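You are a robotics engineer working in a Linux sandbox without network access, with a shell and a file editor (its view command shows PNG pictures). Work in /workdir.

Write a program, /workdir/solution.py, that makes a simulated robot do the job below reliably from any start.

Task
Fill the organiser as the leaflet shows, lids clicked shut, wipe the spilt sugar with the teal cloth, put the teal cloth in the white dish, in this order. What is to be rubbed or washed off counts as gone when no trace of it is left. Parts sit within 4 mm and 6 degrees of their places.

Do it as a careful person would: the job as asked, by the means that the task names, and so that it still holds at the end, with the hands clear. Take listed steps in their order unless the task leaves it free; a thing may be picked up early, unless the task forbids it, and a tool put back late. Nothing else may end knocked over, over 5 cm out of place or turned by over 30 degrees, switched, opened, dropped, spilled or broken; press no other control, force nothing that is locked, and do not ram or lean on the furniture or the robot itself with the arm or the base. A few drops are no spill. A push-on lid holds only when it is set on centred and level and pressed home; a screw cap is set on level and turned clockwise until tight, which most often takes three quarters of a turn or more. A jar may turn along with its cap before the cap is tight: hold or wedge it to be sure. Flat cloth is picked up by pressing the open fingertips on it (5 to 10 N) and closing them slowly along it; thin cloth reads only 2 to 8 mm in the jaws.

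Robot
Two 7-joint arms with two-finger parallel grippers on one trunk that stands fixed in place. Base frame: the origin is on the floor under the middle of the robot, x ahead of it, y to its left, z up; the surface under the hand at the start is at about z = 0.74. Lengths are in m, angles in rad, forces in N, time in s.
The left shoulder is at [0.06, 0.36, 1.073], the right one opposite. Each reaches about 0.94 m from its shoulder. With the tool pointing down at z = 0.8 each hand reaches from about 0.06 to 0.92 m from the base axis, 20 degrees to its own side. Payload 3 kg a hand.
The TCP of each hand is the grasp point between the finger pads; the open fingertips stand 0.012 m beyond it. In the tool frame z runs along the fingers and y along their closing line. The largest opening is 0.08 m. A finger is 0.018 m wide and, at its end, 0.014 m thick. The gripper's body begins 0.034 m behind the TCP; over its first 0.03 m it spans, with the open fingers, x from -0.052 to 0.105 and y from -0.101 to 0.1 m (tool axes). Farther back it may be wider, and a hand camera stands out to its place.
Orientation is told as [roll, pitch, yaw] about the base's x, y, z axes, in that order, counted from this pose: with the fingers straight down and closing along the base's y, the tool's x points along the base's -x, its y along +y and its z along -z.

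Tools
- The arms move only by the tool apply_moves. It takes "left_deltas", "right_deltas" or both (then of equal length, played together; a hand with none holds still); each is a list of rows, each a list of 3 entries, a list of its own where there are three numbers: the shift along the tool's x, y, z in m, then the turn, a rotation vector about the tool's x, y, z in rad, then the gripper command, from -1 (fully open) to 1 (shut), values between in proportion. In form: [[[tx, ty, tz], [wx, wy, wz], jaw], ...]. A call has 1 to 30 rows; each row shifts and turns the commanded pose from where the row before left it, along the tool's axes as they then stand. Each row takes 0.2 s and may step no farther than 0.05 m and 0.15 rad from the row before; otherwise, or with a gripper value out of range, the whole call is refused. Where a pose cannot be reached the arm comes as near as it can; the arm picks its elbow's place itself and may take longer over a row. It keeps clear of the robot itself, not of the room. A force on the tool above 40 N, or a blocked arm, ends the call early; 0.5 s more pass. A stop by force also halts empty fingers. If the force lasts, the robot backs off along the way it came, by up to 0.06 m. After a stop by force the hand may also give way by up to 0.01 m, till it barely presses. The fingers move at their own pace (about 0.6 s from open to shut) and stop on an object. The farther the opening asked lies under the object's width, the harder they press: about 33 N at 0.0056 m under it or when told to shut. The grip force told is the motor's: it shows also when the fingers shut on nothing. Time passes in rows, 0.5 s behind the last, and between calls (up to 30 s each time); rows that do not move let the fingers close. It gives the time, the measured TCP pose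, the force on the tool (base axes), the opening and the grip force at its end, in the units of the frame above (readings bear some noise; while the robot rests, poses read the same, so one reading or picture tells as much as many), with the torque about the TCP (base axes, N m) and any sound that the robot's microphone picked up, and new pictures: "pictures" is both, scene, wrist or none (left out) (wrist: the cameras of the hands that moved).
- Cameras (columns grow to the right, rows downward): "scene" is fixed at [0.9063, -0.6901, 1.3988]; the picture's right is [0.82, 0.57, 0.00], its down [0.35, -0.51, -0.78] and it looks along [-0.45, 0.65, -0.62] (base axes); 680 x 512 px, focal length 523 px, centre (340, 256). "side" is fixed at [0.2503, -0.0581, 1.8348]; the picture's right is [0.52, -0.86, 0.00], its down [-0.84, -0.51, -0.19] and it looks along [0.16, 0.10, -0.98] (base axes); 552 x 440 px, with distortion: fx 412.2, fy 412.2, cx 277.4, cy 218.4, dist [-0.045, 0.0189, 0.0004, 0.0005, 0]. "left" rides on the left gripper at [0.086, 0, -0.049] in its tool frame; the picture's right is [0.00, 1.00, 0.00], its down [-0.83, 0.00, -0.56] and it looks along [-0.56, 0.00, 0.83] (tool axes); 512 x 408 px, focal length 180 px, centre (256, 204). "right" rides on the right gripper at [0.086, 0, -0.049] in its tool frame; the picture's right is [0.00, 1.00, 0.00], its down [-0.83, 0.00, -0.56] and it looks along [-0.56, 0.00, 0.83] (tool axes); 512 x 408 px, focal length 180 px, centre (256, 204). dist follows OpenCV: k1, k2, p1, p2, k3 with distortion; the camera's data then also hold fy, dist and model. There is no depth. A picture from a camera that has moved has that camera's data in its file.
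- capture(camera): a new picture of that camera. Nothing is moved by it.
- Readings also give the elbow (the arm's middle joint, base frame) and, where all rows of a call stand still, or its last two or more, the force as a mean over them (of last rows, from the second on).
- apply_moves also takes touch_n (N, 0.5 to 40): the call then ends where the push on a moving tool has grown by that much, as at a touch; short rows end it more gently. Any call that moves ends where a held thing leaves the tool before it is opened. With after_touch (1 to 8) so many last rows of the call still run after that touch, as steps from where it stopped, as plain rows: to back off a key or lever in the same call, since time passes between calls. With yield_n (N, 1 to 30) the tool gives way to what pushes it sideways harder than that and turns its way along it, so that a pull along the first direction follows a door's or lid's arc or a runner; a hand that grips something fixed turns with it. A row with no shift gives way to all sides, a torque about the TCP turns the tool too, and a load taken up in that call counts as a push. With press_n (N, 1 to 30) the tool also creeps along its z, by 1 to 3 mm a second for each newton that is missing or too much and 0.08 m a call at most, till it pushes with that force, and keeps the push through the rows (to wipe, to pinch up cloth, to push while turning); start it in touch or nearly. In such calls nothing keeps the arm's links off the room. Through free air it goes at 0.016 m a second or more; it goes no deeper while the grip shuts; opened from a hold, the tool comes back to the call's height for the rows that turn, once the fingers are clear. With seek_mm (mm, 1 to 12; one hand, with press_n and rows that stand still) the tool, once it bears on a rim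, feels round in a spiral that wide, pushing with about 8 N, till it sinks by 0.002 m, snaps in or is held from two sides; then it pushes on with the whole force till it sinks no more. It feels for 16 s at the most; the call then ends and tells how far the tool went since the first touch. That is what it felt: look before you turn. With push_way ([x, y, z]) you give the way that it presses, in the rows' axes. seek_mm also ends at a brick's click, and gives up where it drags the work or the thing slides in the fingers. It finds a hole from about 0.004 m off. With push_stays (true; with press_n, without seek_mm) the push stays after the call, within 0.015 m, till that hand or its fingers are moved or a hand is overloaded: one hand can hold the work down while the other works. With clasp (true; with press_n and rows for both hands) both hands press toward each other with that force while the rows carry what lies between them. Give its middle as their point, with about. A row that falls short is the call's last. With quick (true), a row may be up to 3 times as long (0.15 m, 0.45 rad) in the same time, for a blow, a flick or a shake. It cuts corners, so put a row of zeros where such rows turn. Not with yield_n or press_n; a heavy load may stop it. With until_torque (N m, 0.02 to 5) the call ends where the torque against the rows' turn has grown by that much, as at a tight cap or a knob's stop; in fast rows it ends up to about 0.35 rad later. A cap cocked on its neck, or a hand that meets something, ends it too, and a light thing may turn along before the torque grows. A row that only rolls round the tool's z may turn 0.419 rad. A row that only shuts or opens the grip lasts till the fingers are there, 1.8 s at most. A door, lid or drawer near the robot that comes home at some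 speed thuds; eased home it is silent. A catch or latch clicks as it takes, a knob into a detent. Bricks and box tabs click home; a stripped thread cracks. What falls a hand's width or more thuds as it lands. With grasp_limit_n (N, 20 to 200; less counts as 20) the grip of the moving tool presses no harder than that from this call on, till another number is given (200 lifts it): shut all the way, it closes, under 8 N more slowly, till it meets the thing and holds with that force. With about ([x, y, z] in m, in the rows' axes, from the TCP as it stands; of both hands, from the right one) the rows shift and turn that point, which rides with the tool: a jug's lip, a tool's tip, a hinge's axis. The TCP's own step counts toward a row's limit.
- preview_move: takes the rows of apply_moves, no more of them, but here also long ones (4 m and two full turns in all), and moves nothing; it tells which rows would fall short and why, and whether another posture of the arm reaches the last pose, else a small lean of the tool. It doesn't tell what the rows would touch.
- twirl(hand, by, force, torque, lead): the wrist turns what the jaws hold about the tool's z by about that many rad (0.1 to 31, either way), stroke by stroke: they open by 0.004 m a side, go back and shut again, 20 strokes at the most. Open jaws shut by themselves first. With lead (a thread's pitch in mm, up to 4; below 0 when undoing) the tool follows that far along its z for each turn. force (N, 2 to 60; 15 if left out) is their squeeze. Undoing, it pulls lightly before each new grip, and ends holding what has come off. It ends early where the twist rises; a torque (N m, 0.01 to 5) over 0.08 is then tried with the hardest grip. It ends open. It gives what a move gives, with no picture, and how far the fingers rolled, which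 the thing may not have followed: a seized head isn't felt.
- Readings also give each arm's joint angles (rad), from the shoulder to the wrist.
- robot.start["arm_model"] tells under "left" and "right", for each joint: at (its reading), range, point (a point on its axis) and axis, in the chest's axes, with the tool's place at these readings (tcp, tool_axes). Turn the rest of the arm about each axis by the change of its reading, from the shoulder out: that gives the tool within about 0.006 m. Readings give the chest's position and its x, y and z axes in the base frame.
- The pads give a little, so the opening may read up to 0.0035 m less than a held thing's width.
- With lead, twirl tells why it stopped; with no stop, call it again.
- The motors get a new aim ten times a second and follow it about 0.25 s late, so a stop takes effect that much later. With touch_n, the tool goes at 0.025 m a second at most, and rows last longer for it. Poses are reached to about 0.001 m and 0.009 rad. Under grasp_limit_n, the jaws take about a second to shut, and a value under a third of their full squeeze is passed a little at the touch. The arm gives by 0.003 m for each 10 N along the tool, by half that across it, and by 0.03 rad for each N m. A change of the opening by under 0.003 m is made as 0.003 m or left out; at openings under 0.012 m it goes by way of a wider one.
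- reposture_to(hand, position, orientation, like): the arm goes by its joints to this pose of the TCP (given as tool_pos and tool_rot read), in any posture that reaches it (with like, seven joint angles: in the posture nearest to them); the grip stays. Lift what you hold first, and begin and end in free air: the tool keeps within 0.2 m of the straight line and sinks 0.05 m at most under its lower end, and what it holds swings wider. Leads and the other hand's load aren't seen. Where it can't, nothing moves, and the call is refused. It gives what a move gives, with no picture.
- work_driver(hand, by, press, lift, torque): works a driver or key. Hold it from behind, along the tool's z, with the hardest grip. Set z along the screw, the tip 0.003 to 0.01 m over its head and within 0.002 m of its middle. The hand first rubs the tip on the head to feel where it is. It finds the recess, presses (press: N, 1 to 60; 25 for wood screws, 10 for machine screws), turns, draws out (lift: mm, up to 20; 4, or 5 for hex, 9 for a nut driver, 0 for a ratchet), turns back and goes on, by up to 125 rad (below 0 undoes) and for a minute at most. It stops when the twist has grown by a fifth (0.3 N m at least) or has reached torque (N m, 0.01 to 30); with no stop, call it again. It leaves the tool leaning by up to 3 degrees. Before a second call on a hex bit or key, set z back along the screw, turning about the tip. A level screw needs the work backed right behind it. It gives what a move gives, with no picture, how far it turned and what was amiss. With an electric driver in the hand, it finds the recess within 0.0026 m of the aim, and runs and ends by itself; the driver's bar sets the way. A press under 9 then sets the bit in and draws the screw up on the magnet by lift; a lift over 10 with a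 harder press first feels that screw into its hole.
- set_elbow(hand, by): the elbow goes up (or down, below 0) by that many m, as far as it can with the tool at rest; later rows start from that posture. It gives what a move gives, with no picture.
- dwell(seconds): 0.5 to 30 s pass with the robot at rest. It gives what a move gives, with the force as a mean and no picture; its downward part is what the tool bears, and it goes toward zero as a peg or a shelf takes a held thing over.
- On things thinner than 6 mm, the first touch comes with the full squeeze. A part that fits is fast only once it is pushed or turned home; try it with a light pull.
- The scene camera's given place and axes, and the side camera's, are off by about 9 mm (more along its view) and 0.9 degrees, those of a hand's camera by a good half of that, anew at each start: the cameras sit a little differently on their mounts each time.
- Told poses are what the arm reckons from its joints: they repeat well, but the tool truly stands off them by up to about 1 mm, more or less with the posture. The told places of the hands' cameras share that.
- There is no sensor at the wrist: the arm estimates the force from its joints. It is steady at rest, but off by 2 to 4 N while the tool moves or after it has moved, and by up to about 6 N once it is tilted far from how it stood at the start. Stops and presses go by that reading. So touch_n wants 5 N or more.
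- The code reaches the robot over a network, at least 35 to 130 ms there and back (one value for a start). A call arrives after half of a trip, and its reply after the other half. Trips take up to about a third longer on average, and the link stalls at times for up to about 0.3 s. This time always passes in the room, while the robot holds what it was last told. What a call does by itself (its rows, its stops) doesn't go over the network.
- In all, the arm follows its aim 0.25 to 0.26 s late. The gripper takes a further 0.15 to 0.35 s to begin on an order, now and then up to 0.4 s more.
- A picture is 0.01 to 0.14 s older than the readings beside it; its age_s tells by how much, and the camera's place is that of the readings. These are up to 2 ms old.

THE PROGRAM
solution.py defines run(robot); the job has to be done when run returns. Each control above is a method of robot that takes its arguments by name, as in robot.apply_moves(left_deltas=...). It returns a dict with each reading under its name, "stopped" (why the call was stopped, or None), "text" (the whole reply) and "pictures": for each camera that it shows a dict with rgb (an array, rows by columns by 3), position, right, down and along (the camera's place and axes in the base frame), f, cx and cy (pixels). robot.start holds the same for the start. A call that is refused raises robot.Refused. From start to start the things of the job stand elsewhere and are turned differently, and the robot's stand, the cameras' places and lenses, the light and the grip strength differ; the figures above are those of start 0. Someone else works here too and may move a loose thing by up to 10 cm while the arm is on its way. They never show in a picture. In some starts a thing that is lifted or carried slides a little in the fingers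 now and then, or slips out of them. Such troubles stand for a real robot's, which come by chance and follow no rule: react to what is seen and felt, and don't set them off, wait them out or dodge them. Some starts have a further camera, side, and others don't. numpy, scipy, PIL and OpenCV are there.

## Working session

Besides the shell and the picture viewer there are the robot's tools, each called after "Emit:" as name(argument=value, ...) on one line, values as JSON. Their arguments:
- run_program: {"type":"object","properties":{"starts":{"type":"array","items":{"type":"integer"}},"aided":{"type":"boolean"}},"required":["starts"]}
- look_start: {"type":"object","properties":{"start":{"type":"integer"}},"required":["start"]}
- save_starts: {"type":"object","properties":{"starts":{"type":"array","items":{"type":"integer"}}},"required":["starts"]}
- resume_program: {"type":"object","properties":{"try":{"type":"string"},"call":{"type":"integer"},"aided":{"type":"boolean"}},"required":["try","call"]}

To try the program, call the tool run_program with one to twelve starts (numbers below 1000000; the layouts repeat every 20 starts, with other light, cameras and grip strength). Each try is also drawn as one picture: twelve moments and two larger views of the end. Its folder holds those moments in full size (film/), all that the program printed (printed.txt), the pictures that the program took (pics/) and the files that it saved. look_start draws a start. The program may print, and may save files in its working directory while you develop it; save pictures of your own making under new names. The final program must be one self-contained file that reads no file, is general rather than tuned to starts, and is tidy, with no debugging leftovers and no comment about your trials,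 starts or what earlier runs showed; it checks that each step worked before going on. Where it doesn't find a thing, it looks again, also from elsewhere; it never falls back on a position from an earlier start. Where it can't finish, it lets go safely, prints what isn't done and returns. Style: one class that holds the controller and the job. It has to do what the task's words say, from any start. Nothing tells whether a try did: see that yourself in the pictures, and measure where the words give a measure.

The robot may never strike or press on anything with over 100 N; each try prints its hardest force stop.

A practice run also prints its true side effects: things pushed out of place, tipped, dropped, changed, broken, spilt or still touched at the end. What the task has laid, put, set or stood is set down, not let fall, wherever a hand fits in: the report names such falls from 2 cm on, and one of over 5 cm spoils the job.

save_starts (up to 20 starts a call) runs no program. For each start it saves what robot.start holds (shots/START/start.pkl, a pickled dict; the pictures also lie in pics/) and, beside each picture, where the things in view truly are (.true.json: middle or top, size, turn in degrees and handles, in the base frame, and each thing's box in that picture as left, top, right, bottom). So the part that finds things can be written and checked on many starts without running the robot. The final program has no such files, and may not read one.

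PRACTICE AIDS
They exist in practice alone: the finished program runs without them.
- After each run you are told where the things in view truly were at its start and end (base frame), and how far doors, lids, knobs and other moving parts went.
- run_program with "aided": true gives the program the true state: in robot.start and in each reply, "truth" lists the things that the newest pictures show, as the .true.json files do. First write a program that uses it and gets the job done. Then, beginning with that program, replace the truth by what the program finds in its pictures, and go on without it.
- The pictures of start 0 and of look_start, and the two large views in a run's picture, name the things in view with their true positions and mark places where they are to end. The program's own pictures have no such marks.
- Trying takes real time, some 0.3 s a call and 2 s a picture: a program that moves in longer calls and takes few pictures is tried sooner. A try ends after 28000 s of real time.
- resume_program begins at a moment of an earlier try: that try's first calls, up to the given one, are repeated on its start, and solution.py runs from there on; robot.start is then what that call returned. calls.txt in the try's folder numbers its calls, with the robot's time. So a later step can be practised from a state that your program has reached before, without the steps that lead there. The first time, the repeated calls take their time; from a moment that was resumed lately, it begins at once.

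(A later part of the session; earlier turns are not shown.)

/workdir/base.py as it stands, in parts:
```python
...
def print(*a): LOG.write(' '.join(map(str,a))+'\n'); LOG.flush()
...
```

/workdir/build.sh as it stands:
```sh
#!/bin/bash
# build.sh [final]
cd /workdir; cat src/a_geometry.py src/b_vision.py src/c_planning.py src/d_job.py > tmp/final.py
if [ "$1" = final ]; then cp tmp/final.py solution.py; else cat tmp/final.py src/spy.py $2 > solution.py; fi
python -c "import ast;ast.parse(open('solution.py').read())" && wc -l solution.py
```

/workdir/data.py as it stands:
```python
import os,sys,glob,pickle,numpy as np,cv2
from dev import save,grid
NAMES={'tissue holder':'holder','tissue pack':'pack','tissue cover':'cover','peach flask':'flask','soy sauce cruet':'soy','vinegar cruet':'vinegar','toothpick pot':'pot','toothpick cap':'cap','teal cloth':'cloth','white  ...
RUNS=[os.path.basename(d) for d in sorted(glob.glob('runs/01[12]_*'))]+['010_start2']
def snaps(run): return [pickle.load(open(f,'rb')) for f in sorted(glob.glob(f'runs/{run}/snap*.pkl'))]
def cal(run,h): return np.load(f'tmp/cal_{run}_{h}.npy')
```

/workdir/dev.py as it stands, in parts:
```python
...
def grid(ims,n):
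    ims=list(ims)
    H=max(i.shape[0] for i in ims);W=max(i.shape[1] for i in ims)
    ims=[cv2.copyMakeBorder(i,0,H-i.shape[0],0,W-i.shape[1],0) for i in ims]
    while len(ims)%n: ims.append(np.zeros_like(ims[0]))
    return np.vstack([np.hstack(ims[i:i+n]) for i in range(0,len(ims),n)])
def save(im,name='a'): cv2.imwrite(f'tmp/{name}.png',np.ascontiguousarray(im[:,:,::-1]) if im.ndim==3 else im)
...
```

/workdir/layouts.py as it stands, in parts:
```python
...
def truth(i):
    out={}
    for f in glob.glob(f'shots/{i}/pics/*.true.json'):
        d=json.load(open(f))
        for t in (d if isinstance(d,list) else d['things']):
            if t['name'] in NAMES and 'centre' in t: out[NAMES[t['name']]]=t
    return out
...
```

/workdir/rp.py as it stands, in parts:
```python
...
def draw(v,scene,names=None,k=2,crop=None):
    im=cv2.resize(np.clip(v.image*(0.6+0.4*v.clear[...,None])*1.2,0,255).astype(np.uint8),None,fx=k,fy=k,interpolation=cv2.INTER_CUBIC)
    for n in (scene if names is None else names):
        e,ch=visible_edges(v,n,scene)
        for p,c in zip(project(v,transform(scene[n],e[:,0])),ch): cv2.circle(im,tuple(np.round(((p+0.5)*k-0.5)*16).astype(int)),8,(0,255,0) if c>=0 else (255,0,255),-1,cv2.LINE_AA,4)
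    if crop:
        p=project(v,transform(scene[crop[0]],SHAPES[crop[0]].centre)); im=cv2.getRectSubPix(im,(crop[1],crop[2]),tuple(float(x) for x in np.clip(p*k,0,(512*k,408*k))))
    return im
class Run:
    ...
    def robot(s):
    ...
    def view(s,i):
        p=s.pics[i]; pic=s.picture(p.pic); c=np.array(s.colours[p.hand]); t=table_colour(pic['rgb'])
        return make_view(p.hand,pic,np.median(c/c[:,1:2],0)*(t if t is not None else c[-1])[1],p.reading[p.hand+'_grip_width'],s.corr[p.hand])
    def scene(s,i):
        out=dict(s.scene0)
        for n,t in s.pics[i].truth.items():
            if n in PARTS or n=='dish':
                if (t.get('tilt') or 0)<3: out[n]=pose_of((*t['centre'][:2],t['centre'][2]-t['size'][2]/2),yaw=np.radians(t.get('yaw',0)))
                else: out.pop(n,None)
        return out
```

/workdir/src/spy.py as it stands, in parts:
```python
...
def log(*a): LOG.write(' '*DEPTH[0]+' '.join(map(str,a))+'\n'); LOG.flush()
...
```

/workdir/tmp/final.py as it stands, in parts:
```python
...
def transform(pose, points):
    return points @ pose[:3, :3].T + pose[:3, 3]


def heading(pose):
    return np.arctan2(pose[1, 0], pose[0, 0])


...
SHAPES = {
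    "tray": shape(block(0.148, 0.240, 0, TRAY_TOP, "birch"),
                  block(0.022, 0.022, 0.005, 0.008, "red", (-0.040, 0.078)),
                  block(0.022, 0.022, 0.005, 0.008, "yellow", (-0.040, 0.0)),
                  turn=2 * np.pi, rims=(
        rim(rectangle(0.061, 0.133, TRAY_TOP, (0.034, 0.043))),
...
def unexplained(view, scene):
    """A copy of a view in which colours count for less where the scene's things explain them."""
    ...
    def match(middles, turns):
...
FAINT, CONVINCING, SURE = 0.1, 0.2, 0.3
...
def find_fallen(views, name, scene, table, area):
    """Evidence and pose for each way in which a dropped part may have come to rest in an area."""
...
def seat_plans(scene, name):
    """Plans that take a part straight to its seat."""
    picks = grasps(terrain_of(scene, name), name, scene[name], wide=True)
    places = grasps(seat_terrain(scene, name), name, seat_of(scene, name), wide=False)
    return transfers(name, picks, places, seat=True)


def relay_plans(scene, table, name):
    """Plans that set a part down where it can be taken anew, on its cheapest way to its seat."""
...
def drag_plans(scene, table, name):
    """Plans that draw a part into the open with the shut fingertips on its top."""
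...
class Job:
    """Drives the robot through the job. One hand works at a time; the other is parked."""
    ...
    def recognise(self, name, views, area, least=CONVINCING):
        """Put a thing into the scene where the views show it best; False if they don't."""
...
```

```bash
cd /workdir && cat > tmp/ff.py <<'EOF'
exec(open('rp.py').read())
CASES=[('021_start32','cover',(31,32,33)),('021_start32','cover',(50,51,52)),('021_start32','cover',(54,55,56)),('021_start6','cap',(53,54,55,56)),('023_start14','soy',(41,42,43)),('023_start16','vinegar',(46,47,48))]
ims=[]
for run,name,idx in CASES:
    R=Run(run); sc=R.scene(idx[-1]); sc.pop(name,None); V=[R.view(i) for i in idx]; t=R.pics[idx[-1]].truth[name]
    j=Job(R.robot()); j.scene=sc; j.table=R.table; j.searches[name]=1
    c=np.array(t['centre'])[:2]+(0.03,-0.02); area=c+np.array([[-1],[1]])*(SHAPES[name].radius+0.16)
    t0=time.process_time()
    found=sorted(find_fallen([unexplained(v,sc) for v in V],name,sc,R.table,area),key=lambda e:-e[0]); dt=time.process_time()-t0
    print(run,name,'truth',t['centre'],t.get('tilt'),t.get('yaw'),'%.1fs'%dt)
    for s,P in found[:5]: print('    %.2f'%s,(transform(P,SHAPES[name].centre)-t['centre'])*1000,'up',P[2,:3],'head %.0f'%np.degrees(heading(P)))
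    ok=j.recognise(name,V,area,FAINT); P=j.scene.get(name)
    if ok:
        print('  ->',(transform(P,SHAPES[name].centre)-t['centre'])*1000,'up',P[2,:3])
        ims+=[draw(v,j.scene,[name],3,(name,330,330)) for v in V[:3]]
        t0=time.process_time(); sp=seat_plans(j.scene,name); rp=relay_plans(j.scene,R.table,name); dp=drag_plans(j.scene,R.table,name) 
        print('  plans',len(sp),len(rp),len(dp),[ (p.key,round(p.cost,1)) for p in sorted(rp,key=lambda p:p.cost)[:1]],'%.1fs'%(time.process_time()-t0))
save(grid(ims,6),'tmp/a.png') if False else cv2.imwrite('tmp/a.png',np.vstack([np.hstack(ims[i:i+6]) for i in range(0,len(ims)//6*6,6)])[...,::-1])
EOF
python tmp/ff.py
```

```text
021_start32 cover truth [0.651, 0.101, 0.861] 90 -41.0 2.0s
    0.34 [ 98.84  -1.8  -54.5 ] up [-0.8  -0.18  0.57] head -14
    0.21 [ 86.56   3.41 -51.17] up [-0.83  0.57 -0.  ] head 7
    0.18 [117.04   8.7  -89.63] up [-0.02  1.   -0.08] head -178
    0.17 [112.89   6.3  -91.8 ] up [0. 1. 0.] head -179
    0.17 [117.45   7.32 -91.8 ] up [-0.  1. -0.] head 180
  -> [ 98.84  -1.89 -54.48] up [-0.8  -0.18  0.57]
  plans 8 667 223 [(('cover', 'left', 33), np.float64(9.3))] 2.9s
021_start32 cover truth [0.651, 0.101, 0.861] 90 -41.0 2.1s
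    0.50 [ 0.29  0.54 -0.05] up [ 1. -0.  0.] head 85
    0.50 [ 0.29  0.54 -0.04] up [ 1. -0.  0.] head 85
    0.50 [ 0.29  0.54 -0.05] up [ 1. -0.  0.] head 86
    0.46 [ 0.28  0.37 -0.05] up [ 1. -0.  0.] head 86
    0.46 [ 0.28  0.37 -0.04] up [ 1. -0.  0.] head 85
  -> [ 0.29  0.54 -0.05] up [ 1. -0.  0.]
  plans 9 2100 737 [(('cover', 'left', 0), np.float64(7.9))] 3.3s
021_start32 cover truth [0.651, 0.1, 0.861] 90 141.0 2.0s
    0.56 [-202.32   -1.07  -99.2 ] up [ 0.  0. -1.] head 42
    0.56 [-202.32   -1.07  -99.2 ] up [ 0.  0. -1.] head 42
    0.56 [-202.31   -1.11  -99.2 ] up [0. 0. 1.] head 42
    0.56 [-202.31   -1.11  -99.2 ] up [ 0. -0.  1.] head 42
    0.52 [-202.4    -1.11  -99.34] up [ 0.01  0.01 -1.  ] head 41
  -> [-202.32   -1.07  -99.2 ] up [ 0.  0. -1.]
  plans 0 371 198 [(('cover', 'left', 19), np.float64(9.9))] 3.0s
021_start6 cap truth [0.53, -0.147, 0.752] 0 131.0 1.9s
    0.32 [0.1  0.69 0.  ] up [0. 0. 1.] head 0
    0.25 [  9.3  -33.71   0.  ] up [-0. -0.  1.] head -1
    0.24 [  9.28 -33.78   0.  ] up [0. 0. 1.] head 0
    0.24 [-1.82 -0.89  0.  ] up [ 0.  0. -1.] head 0
    0.22 [  9.7  -33.21  -0.6 ] up [-0.04 -0.07  1.  ] head -1
  -> [0.1  0.69 0.  ] up [0. 0. 1.]
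  plans 370 4475 284 [(('cap', 'left', 6), np.float64(6.9))] 4.3s
023_start14 soy truth [0.693, -0.27, 0.76] 90 -28.0 2.4s
    0.33 [ 0.41 -0.62  0.  ] up [0. 1. 0.] head -29
    0.32 [ 0.41 -0.62  0.  ] up [-1.  0.  0.] head -103
    0.32 [ 0.41 -0.63 -0.  ] up [-1.  0.  0.] head -29
    0.31 [ 0.01 -1.35 -3.04] up [-1.    0.    0.01] head -102
    0.12 [-10.62   3.24  -0.03] up [ 0.6 -0.8  0. ] head 174
  -> [ 0.41 -0.62  0.  ] up [0. 1. 0.]
  plans 0 148 148 [(('soy', 'right', 16), np.float64(8.7))] 5.2s
023_start16 vinegar truth [0.433, -0.111, 0.76] 90 111.0 2.4s
    0.45 [-0.14 -0.84 -0.01] up [-0.31 -0.95 -0.  ] head -69
    0.45 [-0.04 -0.98 -0.07] up [ 0.26 -0.96 -0.  ] head -69
    0.45 [-0.04 -1.   -0.05] up [ 0.97  0.24 -0.  ] head 112
    0.44 [-0.07 -1.   -0.01] up [ 0.03  1.   -0.  ] head 112
    0.44 [-0.11 -0.94 -0.  ] up [-0.94  0.34 -0.  ] head 111
  -> [-0.14 -0.84 -0.01] up [-0.31 -0.95 -0.  ]
  plans 20 1510 553 [(('vinegar', 'left', 17), np.float64(7.7))] 6.1s
```

View /workdir/tmp/a.png

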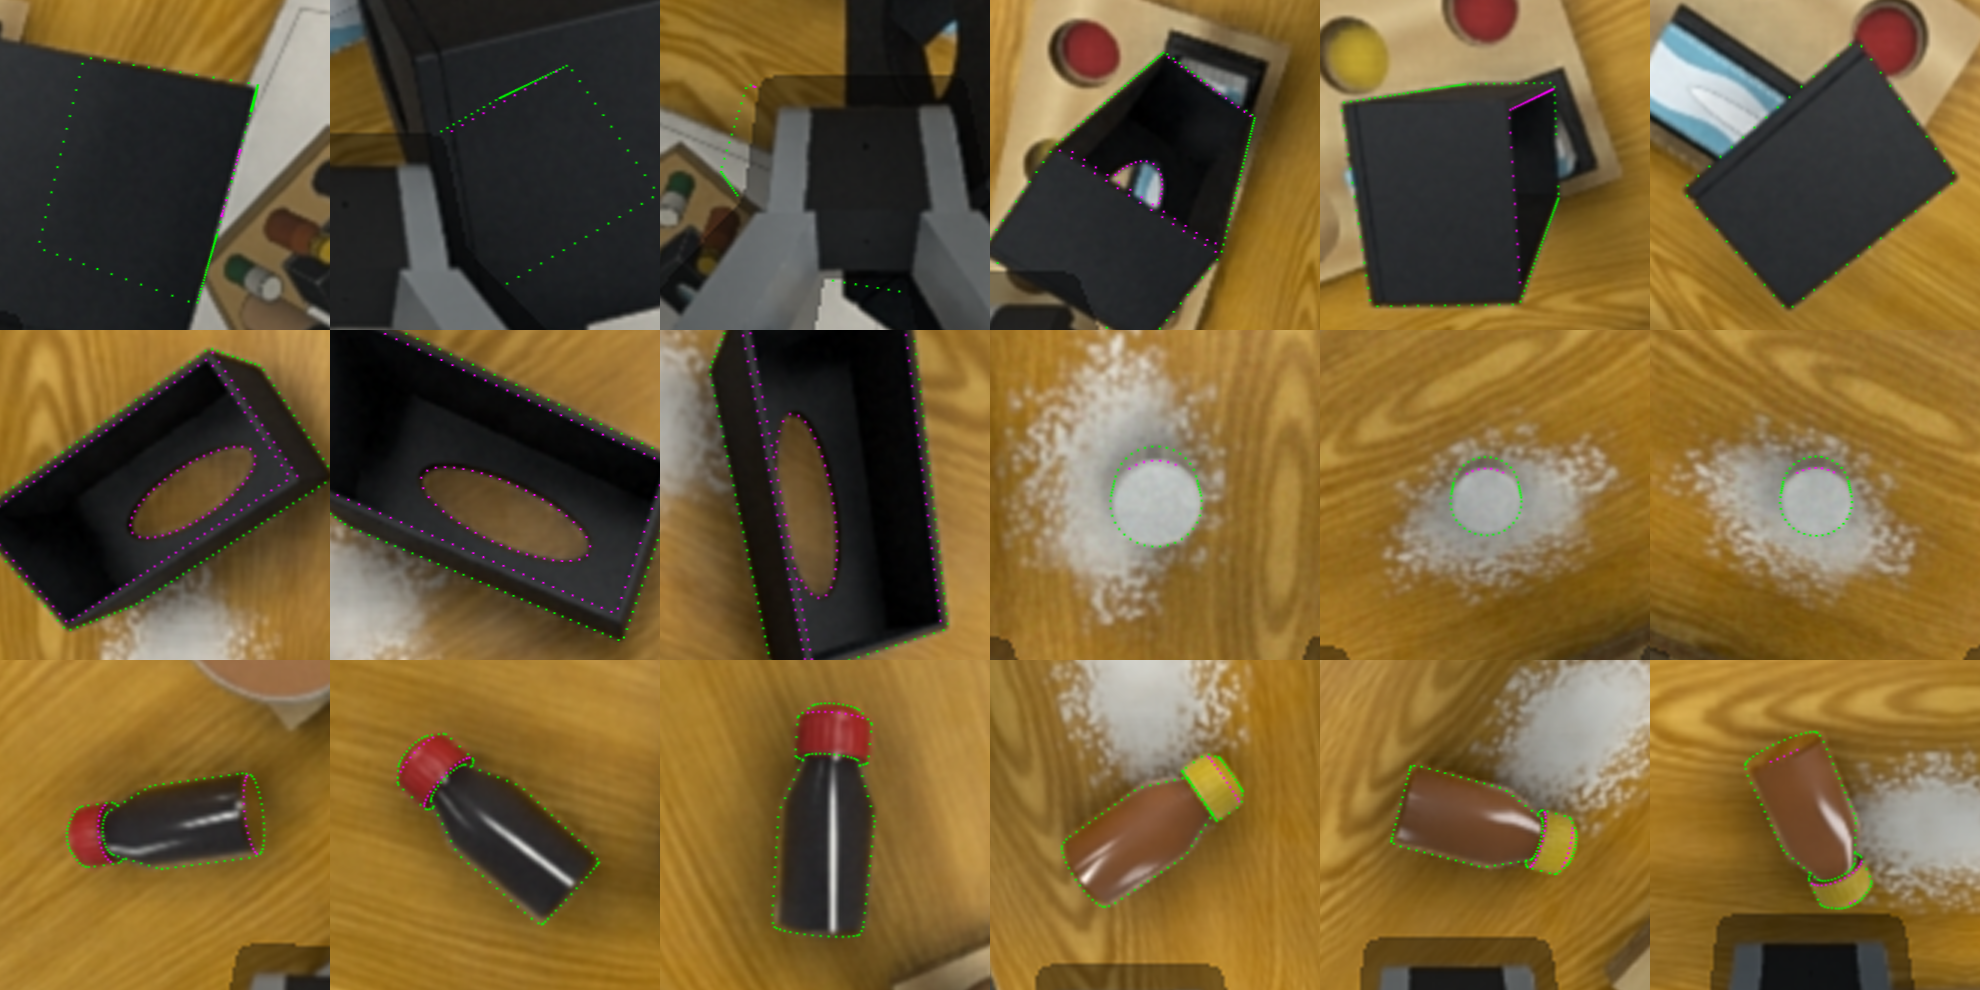

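```bash
cd /workdir && ./build.sh && free -m
```

```text
1915 solution.py
               total        used        free      shared  buff/cache   available
Mem:            3984         368        3410          13         431        3616
Swap:              0           0           0
```

Emit:
run_program(starts=[13,14,2,18,12,4,10,5], aided=true)

```text
start 13: the program ran to its end; ended at 625 s after 316 calls; force stops 0; side effects: none; picture: runs/024_start13/film.png
truly, at the start (base frame, m): tissue holder middle [0.654, 0.168, 0.755], turned -107.0 degrees; tissue pack middle [0.615, 0.019, 0.763], turned -95.0 degrees; peach flask middle [0.464, -0.128, 0.8], turned -168.0 degrees; soy sauce cruet middle [0.52, -0.303, 0.783], turned -135.0 degrees; vinegar cruet middle [0.536, -0.034, 0.783], turned -143.0 degrees; toothpick pot middle [0.562, -0.448, 0.77], turned 0.0 degrees; tissue cover middle [0.523, 0.128, 0.762], turned 1.0 degrees; toothpick cap middle [0.714, -0.184, 0.752], turned -156.0 degrees; teal cloth middle [0.528, 0.291, 0.745], its own corners [[0.474, 0.343, 0.741], [0.471, 0.337, 0.744], [0.471, 0.336, 0.746], [0.479, 0.341, 0.749]], 28% lying open; spilt sugar middle [0.545, -0.05, 0.74], turned 90.0 degrees; white dish top [0.716, -0.381, 0.743], turned 68.0 degrees; white dish middle [0.716, -0.381, 0.748], turned -112.0 degrees
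truly, at the end (base frame, m): tissue holder middle [0.755, 0.018, 0.761], turned -90.0 degrees; tissue pack middle [0.755, 0.019, 0.773], turned -90.0 degrees; peach flask middle [0.754, -0.102, 0.806], turned -168.0 degrees; soy sauce cruet middle [0.68, 0.053, 0.789], turned -135.0 degrees; vinegar cruet middle [0.681, -0.024, 0.789], turned -142.0 degrees; toothpick pot middle [0.679, -0.102, 0.777], turned -39.0 degrees; tissue cover middle [0.755, 0.018, 0.784], turned 90.0 degrees; toothpick cap middle [0.679, -0.102, 0.802], turned 83.0 degrees; teal cloth middle [0.714, -0.38, 0.763], its own corners [[0.661, -0.38, 0.745], [0.661, -0.385, 0.747], [0.653, -0.375, 0.753], [0.658, -0.367, 0.755]], 17% lying open; spilt sugar middle [0.545, -0.05, 0.74], turned 90.0 degrees; white dish top [0.716, -0.381, 0.743], turned 68.0 degrees

start 14: the program ran to its end; ended at 879 s after 413 calls; force stops 0; side effects: none; picture: runs/024_start14/film.png
truly, at the start (base frame, m): tissue holder middle [0.693, 0.265, 0.755], turned 5.0 degrees; tissue pack middle [0.573, 0.189, 0.763], turned 81.0 degrees; peach flask middle [0.463, -0.137, 0.8], turned 103.0 degrees; soy sauce cruet middle [0.719, -0.22, 0.783], turned -29.0 degrees; vinegar cruet middle [0.506, 0.012, 0.783], turned 114.0 degrees; toothpick pot middle [0.398, -0.444, 0.77], turned -126.0 degrees; tissue cover middle [0.69, 0.133, 0.762], turned 39.0 degrees; toothpick cap middle [0.434, -0.297, 0.752], turned 129.0 degrees; teal cloth middle [0.428, 0.241, 0.745], its own corners [[0.374, 0.293, 0.741], [0.371, 0.287, 0.744], [0.371, 0.286, 0.746], [0.379, 0.291, 0.749]], 28% lying open; spilt sugar middle [0.445, -0.1, 0.74], turned 90.0 degrees; white dish top [0.569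, -0.46, 0.743], turned 112.0 degrees; white dish middle [0.569, -0.46, 0.748], turned -68.0 degrees; leaflet middle [0.893, -0.084, 0.873], turned -86.0 degrees
truly, at the end (base frame, m): tissue holder middle [0.655, -0.031, 0.761], turned -90.0 degrees; tissue pack middle [0.655, -0.03, 0.773], turned 90.0 degrees; peach flask middle [0.655, -0.152, 0.806], turned 107.0 degrees; soy sauce cruet middle [0.579, 0.002, 0.789], turned 11.0 degrees; vinegar cruet middle [0.581, -0.075, 0.789], turned 114.0 degrees; toothpick pot middle [0.581, -0.154, 0.777], turned -59.0 degrees; tissue cover middle [0.655, -0.031, 0.784], turned 90.0 degrees; toothpick cap middle [0.581, -0.154, 0.802], turned 144.0 degrees; teal cloth middle [0.568, -0.459, 0.752], its own corners [[0.503, -0.437, 0.745], [0.502, -0.43, 0.748], [0.503, -0.431, 0.751], [0.509, -0.427, 0.755]], 26% lying open; spilt sugar middle [0.445, -0.1, 0.74], turned 90.0 degrees; white dish top [0.569, -0.46, 0.743], turned 112.0 degrees; white dish middle [0.569, -0.46, 0.748], turned -68.0 degrees

start 2: the program ran to its end; ended at 521 s after 255 calls; force stops 0; side effects: none; picture: runs/024_start2/film.png
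truly, at the start (base frame, m): tissue holder middle [0.64, 0.115, 0.755], turned 34.0 degrees; tissue pack middle [0.371, 0.12, 0.763], turned 153.0 degrees; peach flask middle [0.344, -0.2, 0.8], turned -155.0 degrees; soy sauce cruet middle [0.457, 0.003, 0.783], turned 124.0 degrees; vinegar cruet middle [0.491, 0.1, 0.783], turned -107.0 degrees; toothpick pot middle [0.341, -0.409, 0.77], turned -1.0 degrees; tissue cover middle [0.656, 0.284, 0.762], turned 81.0 degrees; toothpick cap middle [0.685, -0.112, 0.752], turned -82.0 degrees; teal cloth middle [0.378, 0.241, 0.745], its own corners [[0.324, 0.293, 0.741], [0.321, 0.287, 0.744], [0.321, 0.286, 0.746], [0.329, 0.291, 0.749]], 28% lying open; spilt sugar middle [0.395, -0.1, 0.74], turned 90.0 degrees; white dish top [0.522, -0.409, 0.743], turned 136.0 degrees; white dish middle [0.522, -0.409, 0.748], turned -44.0 degrees; leaflet middle [0.851, -0.134, 0.873], turned -94.0 degrees
truly, at the end (base frame, m): tissue holder middle [0.605, -0.032, 0.761], turned 90.0 degrees; tissue pack middle [0.605, -0.033, 0.773], turned 89.0 degrees; peach flask middle [0.604, -0.154, 0.806], turned -155.0 degrees; soy sauce cruet middle [0.53, 0.002, 0.789], turned 124.0 degrees; vinegar cruet middle [0.53, -0.076, 0.789], turned -107.0 degrees; toothpick pot middle [0.531, -0.153, 0.777], turned 68.0 degrees; tissue cover middle [0.605, -0.032, 0.784], turned 90.0 degrees; toothpick cap middle [0.531, -0.153, 0.802], turned 78.0 degrees; teal cloth middle [0.521, -0.409, 0.755], its own corners [[0.455, -0.418, 0.745], [0.456, -0.413, 0.752], [0.456, -0.418, 0.754], [0.459, -0.409, 0.757]], 24% lying open; spilt sugar middle [0.395, -0.1, 0.74], turned 90.0 degrees; white dish top [0.522, -0.409, 0.743],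 turned 136.0 degrees; white dish middle [0.522, -0.409, 0.748], turned -44.0 degrees

start 18: the program ran to its end; ended at 473 s after 247 calls; force stops 0; side effects: none; picture: runs/024_start18/film.png
truly, at the start (base frame, m): tissue holder middle [0.614, 0.256, 0.755], turned 68.0 degrees; tissue pack middle [0.448, 0.108, 0.763], turned -71.0 degrees; peach flask middle [0.299, -0.004, 0.8], turned 176.0 degrees; soy sauce cruet middle [0.387, -0.068, 0.783], turned -97.0 degrees; vinegar cruet middle [0.364, 0.162, 0.783], turned -136.0 degrees; toothpick pot middle [0.377, -0.389, 0.77], turned 149.0 degrees; tissue cover middle [0.503, 0.374, 0.762], turned 95.0 degrees; toothpick cap middle [0.344, -0.19, 0.752], turned 74.0 degrees; teal cloth middle [0.378, 0.291, 0.745], its own corners [[0.324, 0.343, 0.741], [0.322, 0.337, 0.744], [0.321, 0.335, 0.746], [0.329, 0.341, 0.749]], 28% lying open; spilt sugar middle [0.395, -0.05, 0.74], turned 90.0 degrees; white dish top [0.584, -0.294, 0.743], turned 111.0 degrees; white dish middle [0.584, -0.294, 0.748], turned -69.0 degrees; leaflet middle [0.831, 0.015, 0.873], turned -96.0 degrees
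truly, at the end (base frame, m): tissue holder middle [0.605, 0.019, 0.761], turned 90.0 degrees; tissue pack middle [0.604, 0.019, 0.773], turned -89.0 degrees; peach flask middle [0.604, -0.104, 0.806], turned 177.0 degrees; soy sauce cruet middle [0.53, 0.052, 0.789], turned -97.0 degrees; vinegar cruet middle [0.53, -0.024, 0.789], turned -136.0 degrees; toothpick pot middle [0.53, -0.103, 0.777], turned -158.0 degrees; tissue cover middle [0.605, 0.019, 0.784], turned 89.0 degrees; toothpick cap middle [0.53, -0.103, 0.802], turned 53.0 degrees; teal cloth middle [0.579, -0.289, 0.757], its own corners [[0.526, -0.323, 0.745], [0.532, -0.327, 0.748], [0.531, -0.328, 0.75], [0.533, -0.322, 0.753]], 22% lying open; spilt sugar middle [0.395, -0.05, 0.74], turned 90.0 degrees; white dish top [0.584, -0.294, 0.743], turned 111.0 degrees

start 12: the program ran to its end; ended at 559 s after 293 calls; force stops 0; side effects: none; picture: runs/024_start12/film.png
truly, at the start (base frame, m): tissue holder middle [0.792, 0.26, 0.755], turned 92.0 degrees; tissue pack middle [0.459, 0.079, 0.763], turned -76.0 degrees; peach flask middle [0.467, -0.044, 0.8], turned -146.0 degrees; soy sauce cruet middle [0.695, -0.164, 0.783], turned -39.0 degrees; vinegar cruet middle [0.397, -0.195, 0.783], turned -135.0 degrees; toothpick pot middle [0.559, -0.138, 0.77], turned 20.0 degrees; tissue cover middle [0.589, 0.34, 0.762], turned -78.0 degrees; toothpick cap middle [0.472, -0.182, 0.752], turned -87.0 degrees; teal cloth middle [0.428, 0.341, 0.745], its own corners [[0.374, 0.393, 0.741], [0.372, 0.387, 0.744], [0.371, 0.385, 0.746], [0.379, 0.391, 0.749]], 28% lying open; spilt sugar middle [0.445, 0.0, 0.74], turned 90.0 degrees; white dish top [0.519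, -0.341, 0.743], turned 103.0 degrees; white dish middle [0.519, -0.341, 0.748], turned -77.0 degrees; leaflet middle [0.901, -0.036, 0.873], turned -92.0 degrees
truly, at the end (base frame, m): tissue holder middle [0.655, 0.068, 0.761], turned 90.0 degrees; tissue pack middle [0.654, 0.07, 0.773], turned -91.0 degrees; peach flask middle [0.655, -0.054, 0.806], turned -146.0 degrees; soy sauce cruet middle [0.58, 0.103, 0.789], turned -40.0 degrees; vinegar cruet middle [0.58, 0.024, 0.789], turned -134.0 degrees; toothpick pot middle [0.581, -0.054, 0.776], turned 18.0 degrees; tissue cover middle [0.655, 0.068, 0.784], turned -90.0 degrees; toothpick cap middle [0.581, -0.054, 0.803], turned -116.0 degrees; teal cloth middle [0.522, -0.355, 0.757], its own corners [[0.537, -0.302, 0.745], [0.55, -0.298, 0.745], [0.548, -0.296, 0.747], [0.555, -0.302, 0.751]], 21% lying open; spilt sugar middle [0.445, 0.0, 0.74], turned 90.0 degrees; white dish top [0.519, -0.341, 0.743], turned 103.0 degrees

start 4: the program ran to its end; ended at 668 s after 312 calls; force stops 0; side effects: none; picture: runs/024_start4/film.png
truly, at the start (base frame, m): tissue holder middle [0.764, 0.077, 0.755], turned 94.0 degrees; tissue pack middle [0.463, 0.064, 0.763], turned 30.0 degrees; peach flask middle [0.456, -0.143, 0.8], turned 171.0 degrees; soy sauce cruet middle [0.428, -0.304, 0.783], turned -5.0 degrees; vinegar cruet middle [0.437, -0.059, 0.783], turned -16.0 degrees; toothpick pot middle [0.479, -0.47, 0.77], turned -23.0 degrees; tissue cover middle [0.634, 0.262, 0.762], turned -8.0 degrees; toothpick cap middle [0.552, -0.329, 0.752], turned -21.0 degrees; teal cloth middle [0.428, 0.241, 0.745], its own corners [[0.374, 0.293, 0.741], [0.371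, 0.287, 0.744], [0.371, 0.286, 0.746], [0.379, 0.291, 0.749]], 28% lying open; spilt sugar middle [0.445, -0.1, 0.74], turned 90.0 degrees; white dish top [0.708, -0.378, 0.743], turned 84.0 degrees; white dish middle [0.708, -0.378, 0.748], turned -96.0 degrees
truly, at the end (base frame, m): tissue holder middle [0.654, -0.032, 0.761], turned 90.0 degrees; tissue pack middle [0.654, -0.031, 0.773], turned 90.0 degrees; peach flask middle [0.654, -0.151, 0.806], turned 172.0 degrees; soy sauce cruet middle [0.58, 0.003, 0.789], turned -5.0 degrees; vinegar cruet middle [0.58, -0.073, 0.789], turned -13.0 degrees; toothpick pot middle [0.581, -0.153, 0.777], turned 41.0 degrees; tissue cover middle [0.654, -0.032, 0.784], turned -90.0 degrees; toothpick cap middle [0.581, -0.153, 0.802], turned 49.0 degrees; teal cloth middle [0.702, -0.368, 0.757], its own corners [[0.635, -0.36, 0.745], [0.637, -0.366, 0.747], [0.637, -0.372, 0.751], [0.64, -0.366, 0.752]], 23% lying open; spilt sugar middle [0.445, -0.1, 0.74], turned 90.0 degrees; white dish top [0.708, -0.378, 0.743], turned 84.0 degrees

start 10: the program ran to its end; ended at 606 s after 301 calls; force stops 0; side effects: none; picture: runs/024_start10/film.png
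truly, at the start (base frame, m): tissue holder middle [0.592, 0.346, 0.755], turned 142.0 degrees; tissue pack middle [0.332, 0.044, 0.763], turned -24.0 degrees; peach flask middle [0.416, -0.165, 0.8], turned 97.0 degrees; soy sauce cruet middle [0.501, -0.12, 0.783], turned 150.0 degrees; vinegar cruet middle [0.262, -0.046, 0.783], turned 57.0 degrees; toothpick pot middle [0.297, -0.13, 0.77], turned 87.0 degrees; tissue cover middle [0.396, 0.184, 0.762], turned -76.0 degrees; toothpick cap middle [0.317, -0.324, 0.752], turned -111.0 degrees; teal cloth middle [0.328, 0.341, 0.745], its own corners [[0.274, 0.393, 0.741], [0.271, 0.387, 0.744], [0.271, 0.386, 0.746], [0.279, 0.391, 0.749]], 28% lying open; spilt sugar middle [0.345, 0.0, 0.74], turned 90.0 degrees; white dish top [0.473, -0.367, 0.743], turned -10.0 degrees; leaflet middle [0.701, -0.001, 0.873], turned -96.0 degrees; white dish middle [0.473, -0.367, 0.748], turned 170.0 degrees
truly, at the end (base frame, m): tissue holder middle [0.555, 0.069, 0.761], turned 90.0 degrees; tissue pack middle [0.554, 0.07, 0.773], turned 90.0 degrees; peach flask middle [0.554, -0.052, 0.806], turned 97.0 degrees; soy sauce cruet middle [0.479, 0.103, 0.789], turned 150.0 degrees; vinegar cruet middle [0.48, 0.025, 0.789], turned 57.0 degrees; toothpick pot middle [0.481, -0.053, 0.777], turned 77.0 degrees; tissue cover middle [0.555, 0.069, 0.784], turned -90.0 degrees; toothpick cap middle [0.481, -0.053, 0.802], turned 32.0 degrees; teal cloth middle [0.475, -0.367, 0.753], its own corners [[0.405, -0.356, 0.745], [0.408, -0.365, 0.748], [0.408, -0.366, 0.75], [0.411, -0.358, 0.752]], 25% lying open; spilt sugar middle [0.345, 0.0, 0.74], turned 90.0 degrees; white dish top [0.473, -0.367, 0.743], turned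 -10.0 degrees; brush comb middle [0.41, -0.815, 0.751], turned -90.0 degrees; white dish middle [0.473, -0.367, 0.748], turned 170.0 degrees

start 5: the program ran to its end; ended at 496 s after 254 calls; force stops 0; side effects: none; picture: runs/024_start5/film.png
truly, at the start (base frame, m): tissue holder middle [0.828, 0.364, 0.755], turned -167.0 degrees; tissue pack middle [0.63, 0.187, 0.763], turned -105.0 degrees; peach flask middle [0.773, 0.214, 0.8], turned -60.0 degrees; soy sauce cruet middle [0.482, -0.012, 0.783], turned 171.0 degrees; vinegar cruet middle [0.524, -0.111, 0.783], turned -88.0 degrees; toothpick pot middle [0.732, -0.37, 0.77], turned 47.0 degrees; tissue cover middle [0.463, 0.114, 0.762], turned 90.0 degrees; toothpick cap middle [0.452, -0.17, 0.752], turned -152.0 degrees; teal cloth middle [0.528, 0.341, 0.745], its own corners [[0.474, 0.393, 0.741], [0.471, 0.387, 0.744], [0.471, 0.386, 0.746], [0.479, 0.391, 0.749]], 28% lying open; spilt sugar middle [0.545, 0.0, 0.74], turned 90.0 degrees; white dish top [0.669, -0.199, 0.743], turned -98.0 degrees; white dish middle [0.669, -0.199, 0.748], turned 82.0 degrees
truly, at the end (base frame, m): tissue holder middle [0.755, 0.069, 0.761], turned -90.0 degrees; tissue pack middle [0.755, 0.069, 0.773], turned -91.0 degrees; peach flask middle [0.754, -0.052, 0.806], turned -60.0 degrees; soy sauce cruet middle [0.68, 0.103, 0.789], turned 171.0 degrees; vinegar cruet middle [0.68, 0.025, 0.789], turned -88.0 degrees; toothpick pot middle [0.681, -0.052, 0.777], turned 17.0 degrees; tissue cover middle [0.755, 0.069, 0.784], turned 90.0 degrees; toothpick cap middle [0.681, -0.052, 0.802], turned -101.0 degrees; teal cloth middle [0.671, -0.203, 0.756], its own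 corners [[0.682, -0.141, 0.745], [0.678, -0.139, 0.748], [0.673, -0.138, 0.749], [0.677, -0.142, 0.752]], 23% lying open; spilt sugar middle [0.545, 0.0, 0.74], turned 90.0 degrees; white dish top [0.669, -0.199, 0.743], turned -98.0 degrees
```

```bash
cd /workdir && python an.py 024
```

```text
== 024_start10 
   cap | #175  left=19 t 346.4 [316.3 -324.2 886.5] [-0.2 8.9 -150.4] F [1.4 2.6 -0.2] w 0.0585 q3 1.49  ['left hand out of reach, approached as far as the arm can: row 18 (row 18: the arm would meet the other arm; shor
   cap | < approach  FAIL 
   cap | > locate cap
   cap | found cap 0.61 next 0.03 [317.5 -323.1 752.0]
   cap | < recognise cap True err[0.5 0.8 0.0]
   cap | < bring_on  None RESULT err[163.1 271.8 50.5]
   cap | > locate pot
   cap | found pot 0.48 next 0.05 [480.6 -53.5 774.2]
   cap | < recognise pot True err[-0.4 -0.5 -2.8]
   cloth | END [] rss 320
   previews refused 8
== 024_start12 
   soy | < approach  FAIL 
   soy | > locate soy
   soy | found soy 0.43 next 0.08 [694.2 -164.0 783.0]
   soy | < recognise soy True err[-0.8 0.0 0.0]
   soy | < bring_on  None RESULT err[-115.2 267.1 6.0]
   vinegar | < approach  FAIL 
   vinegar | > locate vinegar
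   vinegar | found vinegar 0.38 next 0.07 [397.0 -194.8 783.0]
   vinegar | < recognise vinegar True err[0.0 0.2 0.0]
   vinegar | < bring_on  None RESULT err[182.8 220.1 6.0]
   pot | < approach  FAIL 
   pot | > locate pot
   pot | found pot 0.35 next 0.09 [558.7 -138.4 770.5]
   pot | < recognise pot True err[-0.3 -0.4 0.5]
   pot | < bring_on  None RESULT err[20.7 85.1 6.5]
   cap | > locate pot
   cap | found pot 0.31 next 0.03 [579.3 -54.6 775.2]
   cap | < recognise pot True err[-1.7 -0.6 -0.8]
   cloth | END [] rss 322
== 024_start13 
   vinegar | < approach  FAIL 
   vinegar | > locate vinegar
   vinegar | found vinegar 0.50 next 0.08 [536.5 -33.8 783.0]
   vinegar | < recognise vinegar True err[0.5 0.2 0.0]
   vinegar | < bring_on  None RESULT err[144.6 9.2 6.0]
   cap | > locate pot
   cap | found pot 0.43 next 0.06 [680.4 -101.9 770.5]
   cap | < recognise pot True err[1.4 0.1 -6.5]
   pot | < choose list275 plan(('pot', 'left', 12) RELAY c19.4 -151/54>-150/54 [537.5 -161.4 783.3]) 
   pot | > approach plan(('pot', 'left', 12) RELAY c19.4 -151/54>-150/54 [537.5 -161.4 783.3])
   pot | < approach  FAIL 
   pot | > locate pot
   pot | found pot 0.38 next 0.07 [679.1 -100.5 776.1]
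   pot | < recognise pot True err[0.1 1.5 -0.9] tilt 2/0
   cloth | END [] rss 318
== 024_start14 
   pack | < bring_on  None RESULT err[-0.4 -3.2 -1.5][0.0]
   flask | #111  right=13 t 216.6 [579.3 -146.7 879.9] [-0.1 0.4 69.8] F [-0.4 0.9 0.3] w 0.0 q3 0.78 STOP ['stopped in row 7 (right hand): the held thing left the tool; the commanded pose is now the measured one']
   flask | < set_down  FAIL 
   flask | > locate flask
   flask | found flask 0.47 next 0.09 [513.5 -141.7 800.0]
   flask | < recognise flask True err[-0.5 -0.7 0.0]
   flask | < bring_on  None RESULT err[139.7 -12.2 6.0]
   soy | #150  right=20 t 299.7 [682.8 -7.9 903.0] [-0.3 -9.2 119.8] F [-0.3 0.5 -0.1] w 0.0 q3 0.91 STOP ['stopped in row 13 (right hand): the held thing left the tool; the commanded pose is now the measured one']
   soy | < set_down  FAIL 
   soy | > locate soy
   soy | found soy 0.25 next 0.14 [777.9 -23.7 777.6]
   soy | < recognise soy FAIL err[-93.9 16.2 4.0] tilt 0/57
   soy | < look_closely  FAIL 
   soy | found soy 0.23 next 0.11 [777.8 -24.5 777.6]
   soy | < recognise soy True err[0.8 -0.5 -1.4] tilt 54/57
   soy | found soy 0.30 next 0.12 [778.9 -25.2 777.9]
   soy | < recognise soy True err[1.9 -1.2 -1.1] tilt 54/57
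   soy | < bring_on  None RESULT err[-197.4 26.8 10.0] tilt 0/57
   soy | < choose list45 plan(('soy', 'drag', 10) DRAG c7.5 0/0>0/0 [736.5 -67.6 812.2]) 
   soy | MOVED soy [0.777, -0.024, 0.779] [0.74, -0.036, 0.76] 90
   soy | > locate soy
   soy | found soy 0.36 next 0.11 [739.4 -37.1 760.0]
   soy | < recognise soy True err[-0.6 -1.1 -0.0] tilt 90/90
   soy | < bring_on  None RESULT err[-160.4 38.8 29.0] tilt 0/90
   soy | < choose list135 plan(('soy', 'right', 14) RELAY c9.2 -1/-0>60/0 [652.0 106.1 763.5]) 
   soy | > approach plan(('soy', 'right', 14) RELAY c9.2 -1/-0>60/0 [652.0 106.1 763.5])
   soy | > grasp plan(('soy', 'right', 14) RELAY c9.2 -1/-0>60/0 [652.0 106.1 763.5])
   soy | MOVED soy [0.66, 0.119, 0.762] [0.655, 0.122, 0.76] 90
   soy | MOVED soy [0.654, 0.122, 0.76] [0.65, 0.124, 0.76] 90
   soy | < release  FAIL 
   soy | > locate soy
   soy | found soy 0.38 next 0.10 [650.1 123.4 760.0]
   soy | < recognise soy True err[0.1 -0.6 0.0] tilt 90/90
   soy | < bring_on  None RESULT err[-70.4 -121.2 29.0] tilt 0/90
   soy | #250  left=18 t 553.0 [570.2 25.4 918.0] [1.2 45.2 -128.0] F [-0.3 2.3 0.3] w 0.0279 q3 -1.66  ['left hand out of reach, approached as far as the arm can: row 14 (row 14: joint 1 at its end (1 is at the shoulde
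   soy | < set_down  FAIL 
   soy | #251  left=15 t 554.3 [567.5 21.1 925.5] [1.1 45.1 -128.2] F [-1.0 2.0 -0.2] w 0.0279 q3 -1.56  ['left hand out of reach, approached as far as the arm can: row 3 (row 3: joint 1 at its end (1 is at the shoulder
   soy | #252  touch_n=7 left=30 t 555.0 [567.8 21.4 925.1] [1.2 45.0 -128.1] F [-1.6 1.5 0.4] w 0.0279 q3 -1.54  ['left hand out of reach, approached as far as the arm can: row 1 (row 1: joint 1 at its end (1 is at the
   soy | MOVED soy [0.565, 0.018, 0.803] [0.562, 0.013, 0.801] 0
   soy | > locate soy
   soy | found soy 0.38 next 0.19 [562.8 11.6 800.6]
   soy | < recognise soy True err[0.8 -1.4 -0.4]
   soy | < bring_on  None RESULT err[17.6 -10.2 -12.0]
   pot | < approach  FAIL 
   pot | > locate pot
   pot | found pot 0.42 next 0.11 [398.1 -444.5 770.5]
   pot | < recognise pot True err[0.1 -0.5 0.5]
   pot | < bring_on  None RESULT err[181.7 290.8 6.5]
   cloth | END [] rss 318
== 024_start18 
   cloth | END [] rss 317
== 024_start2 
   pack | < bring_on  None RESULT err[-0.9 2.2 -1.5][-0.0]
   cap | > locate pot
   cap | found pot 0.41 next 0.06 [530.0 -152.4 775.2]
   cap | < recognise pot True err[-1.0 0.6 -1.8]
   cloth | END [] rss 317
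== 024_start4 
   pack | < bring_on  None RESULT err[0.3 -2.2 -1.5][0.0]
   flask | #116  press_n=10 seek_mm=4 push_way=3 right=3 t 244.7 [654.8 -150.9 857.0] [0.1 0.1 70.4] F [-2.6 -1.3 8.5] w 0.0546 q3 0.66  ['the right tool went since the first touch: [0.0002, 0.0005, -0.0004]']
   flask | < measure_hold . None err[-1.0 -1.6 0.1] HOLD CHANGED[0.4 -0.0 7.4]
   flask | < bring_on  None RESULT err[-0.6 -2.2 0.0]
   vinegar | < approach  FAIL 
   vinegar | > locate vinegar
   vinegar | found vinegar 0.44 next 0.07 [436.2 -59.4 783.0]
   vinegar | < recognise vinegar True err[-0.8 -0.4 0.0]
   vinegar | < bring_on  None RESULT err[142.4 -16.2 6.0]
   vinegar | < bring_on  None RESULT err[-0.6 -2.2 0.0]
   pot | < approach  FAIL 
   pot | > locate pot
   pot | found pot 0.45 next 0.11 [478.7 -470.2 770.5]
   pot | < recognise pot True err[-0.3 -0.2 0.5]
   pot | < bring_on  None RESULT err[100.4 316.8 6.5]
   pot | MOVED pot [0.479, -0.47, 0.77] [0.407, -0.456, 0.771] 0
   pot | MOVED pot [0.407, -0.456, 0.771] [0.395, -0.454, 0.771] 0
   pot | < approach  FAIL 
   pot | > locate pot
   pot | found pot 0.45 next 0.11 [394.1 -454.1 770.5]
   pot | < recognise pot True err[-0.9 -0.1 -0.5]
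   pot | found pot 0.45 next 0.10 [394.1 -454.1 770.5]
   pot | < recognise pot True err[-0.9 -0.1 -0.5]
   pot | < bring_on  None RESULT err[184.4 300.8 5.5]
   cloth | END [] rss 318
== 024_start5 
   pack | < bring_on  None RESULT err[0.1 -2.6 -1.5][1.0]
   cap | > locate pot
   cap | found pot 0.34 next 0.07 [682.0 -53.9 775.9]
   cap | < recognise pot True err[1.0 -1.9 -1.1]
   cloth | END [] rss 316
```

```bash
cd /workdir && cat > tmp/ev.py <<'EOF'
import sys,glob,re,collections
d=collections.defaultdict(list)
for pat in sys.argv[1:]:
  for f in glob.glob(f'runs/{pat}*/log.txt'):
    for l in open(f):
        m=re.match(r'\s*fit (\S+) (.*?) ev ([\d.]+)',l)
        if m: d[m[1],m[2]].append(float(m[3]))
for k,v in sorted(d.items()):
    v=sorted(v); print('%-18s %-14s n%3d'%(*k,len(v)),' '.join('%.2f'%x for x in v[:9]),'.. med %.2f'%v[len(v)//2])
EOF
python tmp/ev.py 024; grep -n -B6 -A3 "locate pot" runs/024_start13/log.txt | cut -c1-200 | head -60
```

```text
<genexpr>          cap            n  1 0.23 .. med 0.23
<genexpr>          holder         n  3 0.24 0.29 0.31 .. med 0.29
<genexpr>          pack           n  1 0.21 .. med 0.21
<genexpr>          pot            n  9 0.21 0.21 0.21 0.23 0.23 0.24 0.24 0.26 0.27 .. med 0.23
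approach           cap            n 32 0.48 0.48 0.49 0.52 0.53 0.54 0.55 0.56 0.57 .. med 0.60
approach           cover          n 32 0.49 0.50 0.51 0.52 0.54 0.54 0.54 0.54 0.56 .. med 0.60
approach           flask          n 36 0.39 0.39 0.42 0.43 0.43 0.44 0.45 0.45 0.45 .. med 0.47
approach           holder         n 32 0.35 0.35 0.37 0.39 0.52 0.52 0.54 0.54 0.57 .. med 0.61
approach           pack           n 32 0.51 0.53 0.54 0.55 0.55 0.55 0.57 0.57 0.59 .. med 0.61
approach           pot            n 41 0.00 0.00 0.19 0.28 0.29 0.30 0.31 0.31 0.31 .. med 0.38
approach           soy            n 47 0.24 0.25 0.26 0.26 0.29 0.30 0.30 0.31 0.31 .. med 0.36
approach           vinegar        n 37 0.27 0.28 0.29 0.29 0.29 0.29 0.31 0.31 0.31 .. med 0.37
dish_is_under      dish           n  8 0.63 0.70 0.70 0.74 0.74 0.75 0.77 0.77 .. med 0.74
find_missing       flask          n  1 0.23 .. med 0.23
grasp              cap            n 16 0.35 0.36 0.39 0.39 0.40 0.41 0.41 0.41 0.41 .. med 0.41
grasp              cover          n 16 0.47 0.50 0.52 0.52 0.52 0.53 0.55 0.58 0.59 .. med 0.59
grasp              flask          n 18 0.23 0.30 0.30 0.33 0.34 0.35 0.36 0.36 0.36 .. med 0.37
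grasp              holder         n 16 0.43 0.44 0.49 0.51 0.57 0.57 0.57 0.57 0.58 .. med 0.58
grasp              pot            n 16 0.34 0.34 0.36 0.36 0.36 0.37 0.37 0.40 0.40 .. med 0.40
grasp              soy            n 22 0.00 0.00 0.13 0.18 0.24 0.24 0.25 0.27 0.30 .. med 0.32
grasp              squeezed pack  n 16 0.28 0.32 0.36 0.37 0.39 0.39 0.39 0.41 0.41 .. med 0.41
grasp              vinegar        n 16 0.27 0.31 0.32 0.33 0.34 0.35 0.35 0.36 0.37 .. med 0.37
inspect_organiser  cap            n  9 0.49 0.58 0.59 0.60 0.62 0.62 0.64 0.65 0.65 .. med 0.62
inspect_organiser  cover          n  9 0.53 0.54 0.56 0.56 0.57 0.59 0.59 0.60 0.60 .. med 0.57
inspect_organiser  flask          n  9 0.37 0.37 0.42 0.42 0.43 0.44 0.44 0.45 0.46 .. med 0.43
inspect_organiser  pot            n  9 0.00 0.11 0.12 0.16 0.19 0.20 0.25 0.27 0.47 .. med 0.19
inspect_organiser  soy            n  9 0.34 0.36 0.42 0.43 0.44 0.49 0.50 0.51 0.51 .. med 0.44
inspect_organiser  vinegar        n  9 0.36 0.39 0.41 0.41 0.42 0.42 0.43 0.45 0.50 .. med 0.42
release            cap            n  8 0.21 0.27 0.32 0.38 0.40 0.42 0.43 0.47 .. med 0.40
release            cover          n  8 0.25 0.26 0.29 0.33 0.36 0.41 0.43 0.46 .. med 0.36
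release            flask          n  8 0.28 0.31 0.32 0.34 0.40 0.42 0.42 0.44 .. med 0.40
release            holder         n  8 0.37 0.46 0.54 0.58 0.59 0.59 0.63 0.68 .. med 0.59
release            pack           n  8 0.47 0.47 0.47 0.48 0.48 0.50 0.53 0.59 .. med 0.48
release            pot            n  8 0.30 0.30 0.34 0.38 0.40 0.41 0.45 0.46 .. med 0.40
release            soy            n  9 0.05 0.28 0.34 0.38 0.39 0.42 0.43 0.47 0.49 .. med 0.39
release            vinegar        n  8 0.28 0.30 0.37 0.39 0.41 0.42 0.43 0.43 .. med 0.41
400- #217 pic 65 right
401- fit inspect_organiser cover ev 0.60 moved [0.5 -0.2 0.0] err[0.4 0.5 -0.2][-0.1]
402- fit inspect_organiser flask ev 0.42 moved [-0.0 0.9 0.0] err[0.6 0.4 0.0]
403- fit inspect_organiser soy ev 0.51 moved [0.2 0.2 0.0] err[0.9 -0.3 0.0]
404- fit inspect_organiser vinegar ev 0.42 moved [0.1 -0.1 0.0] err[0.3 -0.4 0.0]
405- fit inspect_organiser pot ev 0.16 moved [-0.1 -0.0 0.0] err[0.9 -0.8 -0.5]
406: > locate pot
407-  > look_closely pot 0.3
408-   #218  right=23 t 414.1 [629.7 -24.5 1007.9] [0.0 3.2 -57.7] F [0.0 -1.2 0.2] w 0.0 q3 0.31  
409-   #219 pic 66 right
--
428-  #230  left=7 t 446.6 [678.6 -104.0 906.9] [0.2 53.9 -150.5] F [1.0 0.3 0.5] w 0.0576 q3 -0.46  
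429-  #231 pic 70 left
430-  fit approach pot ev 0.00 moved [0.0 0.0 0.0] err[1.4 0.1 -6.5]
431- < approach  FAIL  cpu 0.2
432- > let_go
433- < let_go  None  cpu 0.0
434: > locate pot
435-  > look_closely pot 0.3
436-   #232  left=13 t 450.1 [722.4 -18.5 1007.5] [0.2 2.9 -117.1] F [1.1 -0.9 -0.3] w 0.0576 q3 -0.12  
437-   #233 pic 71 left
```

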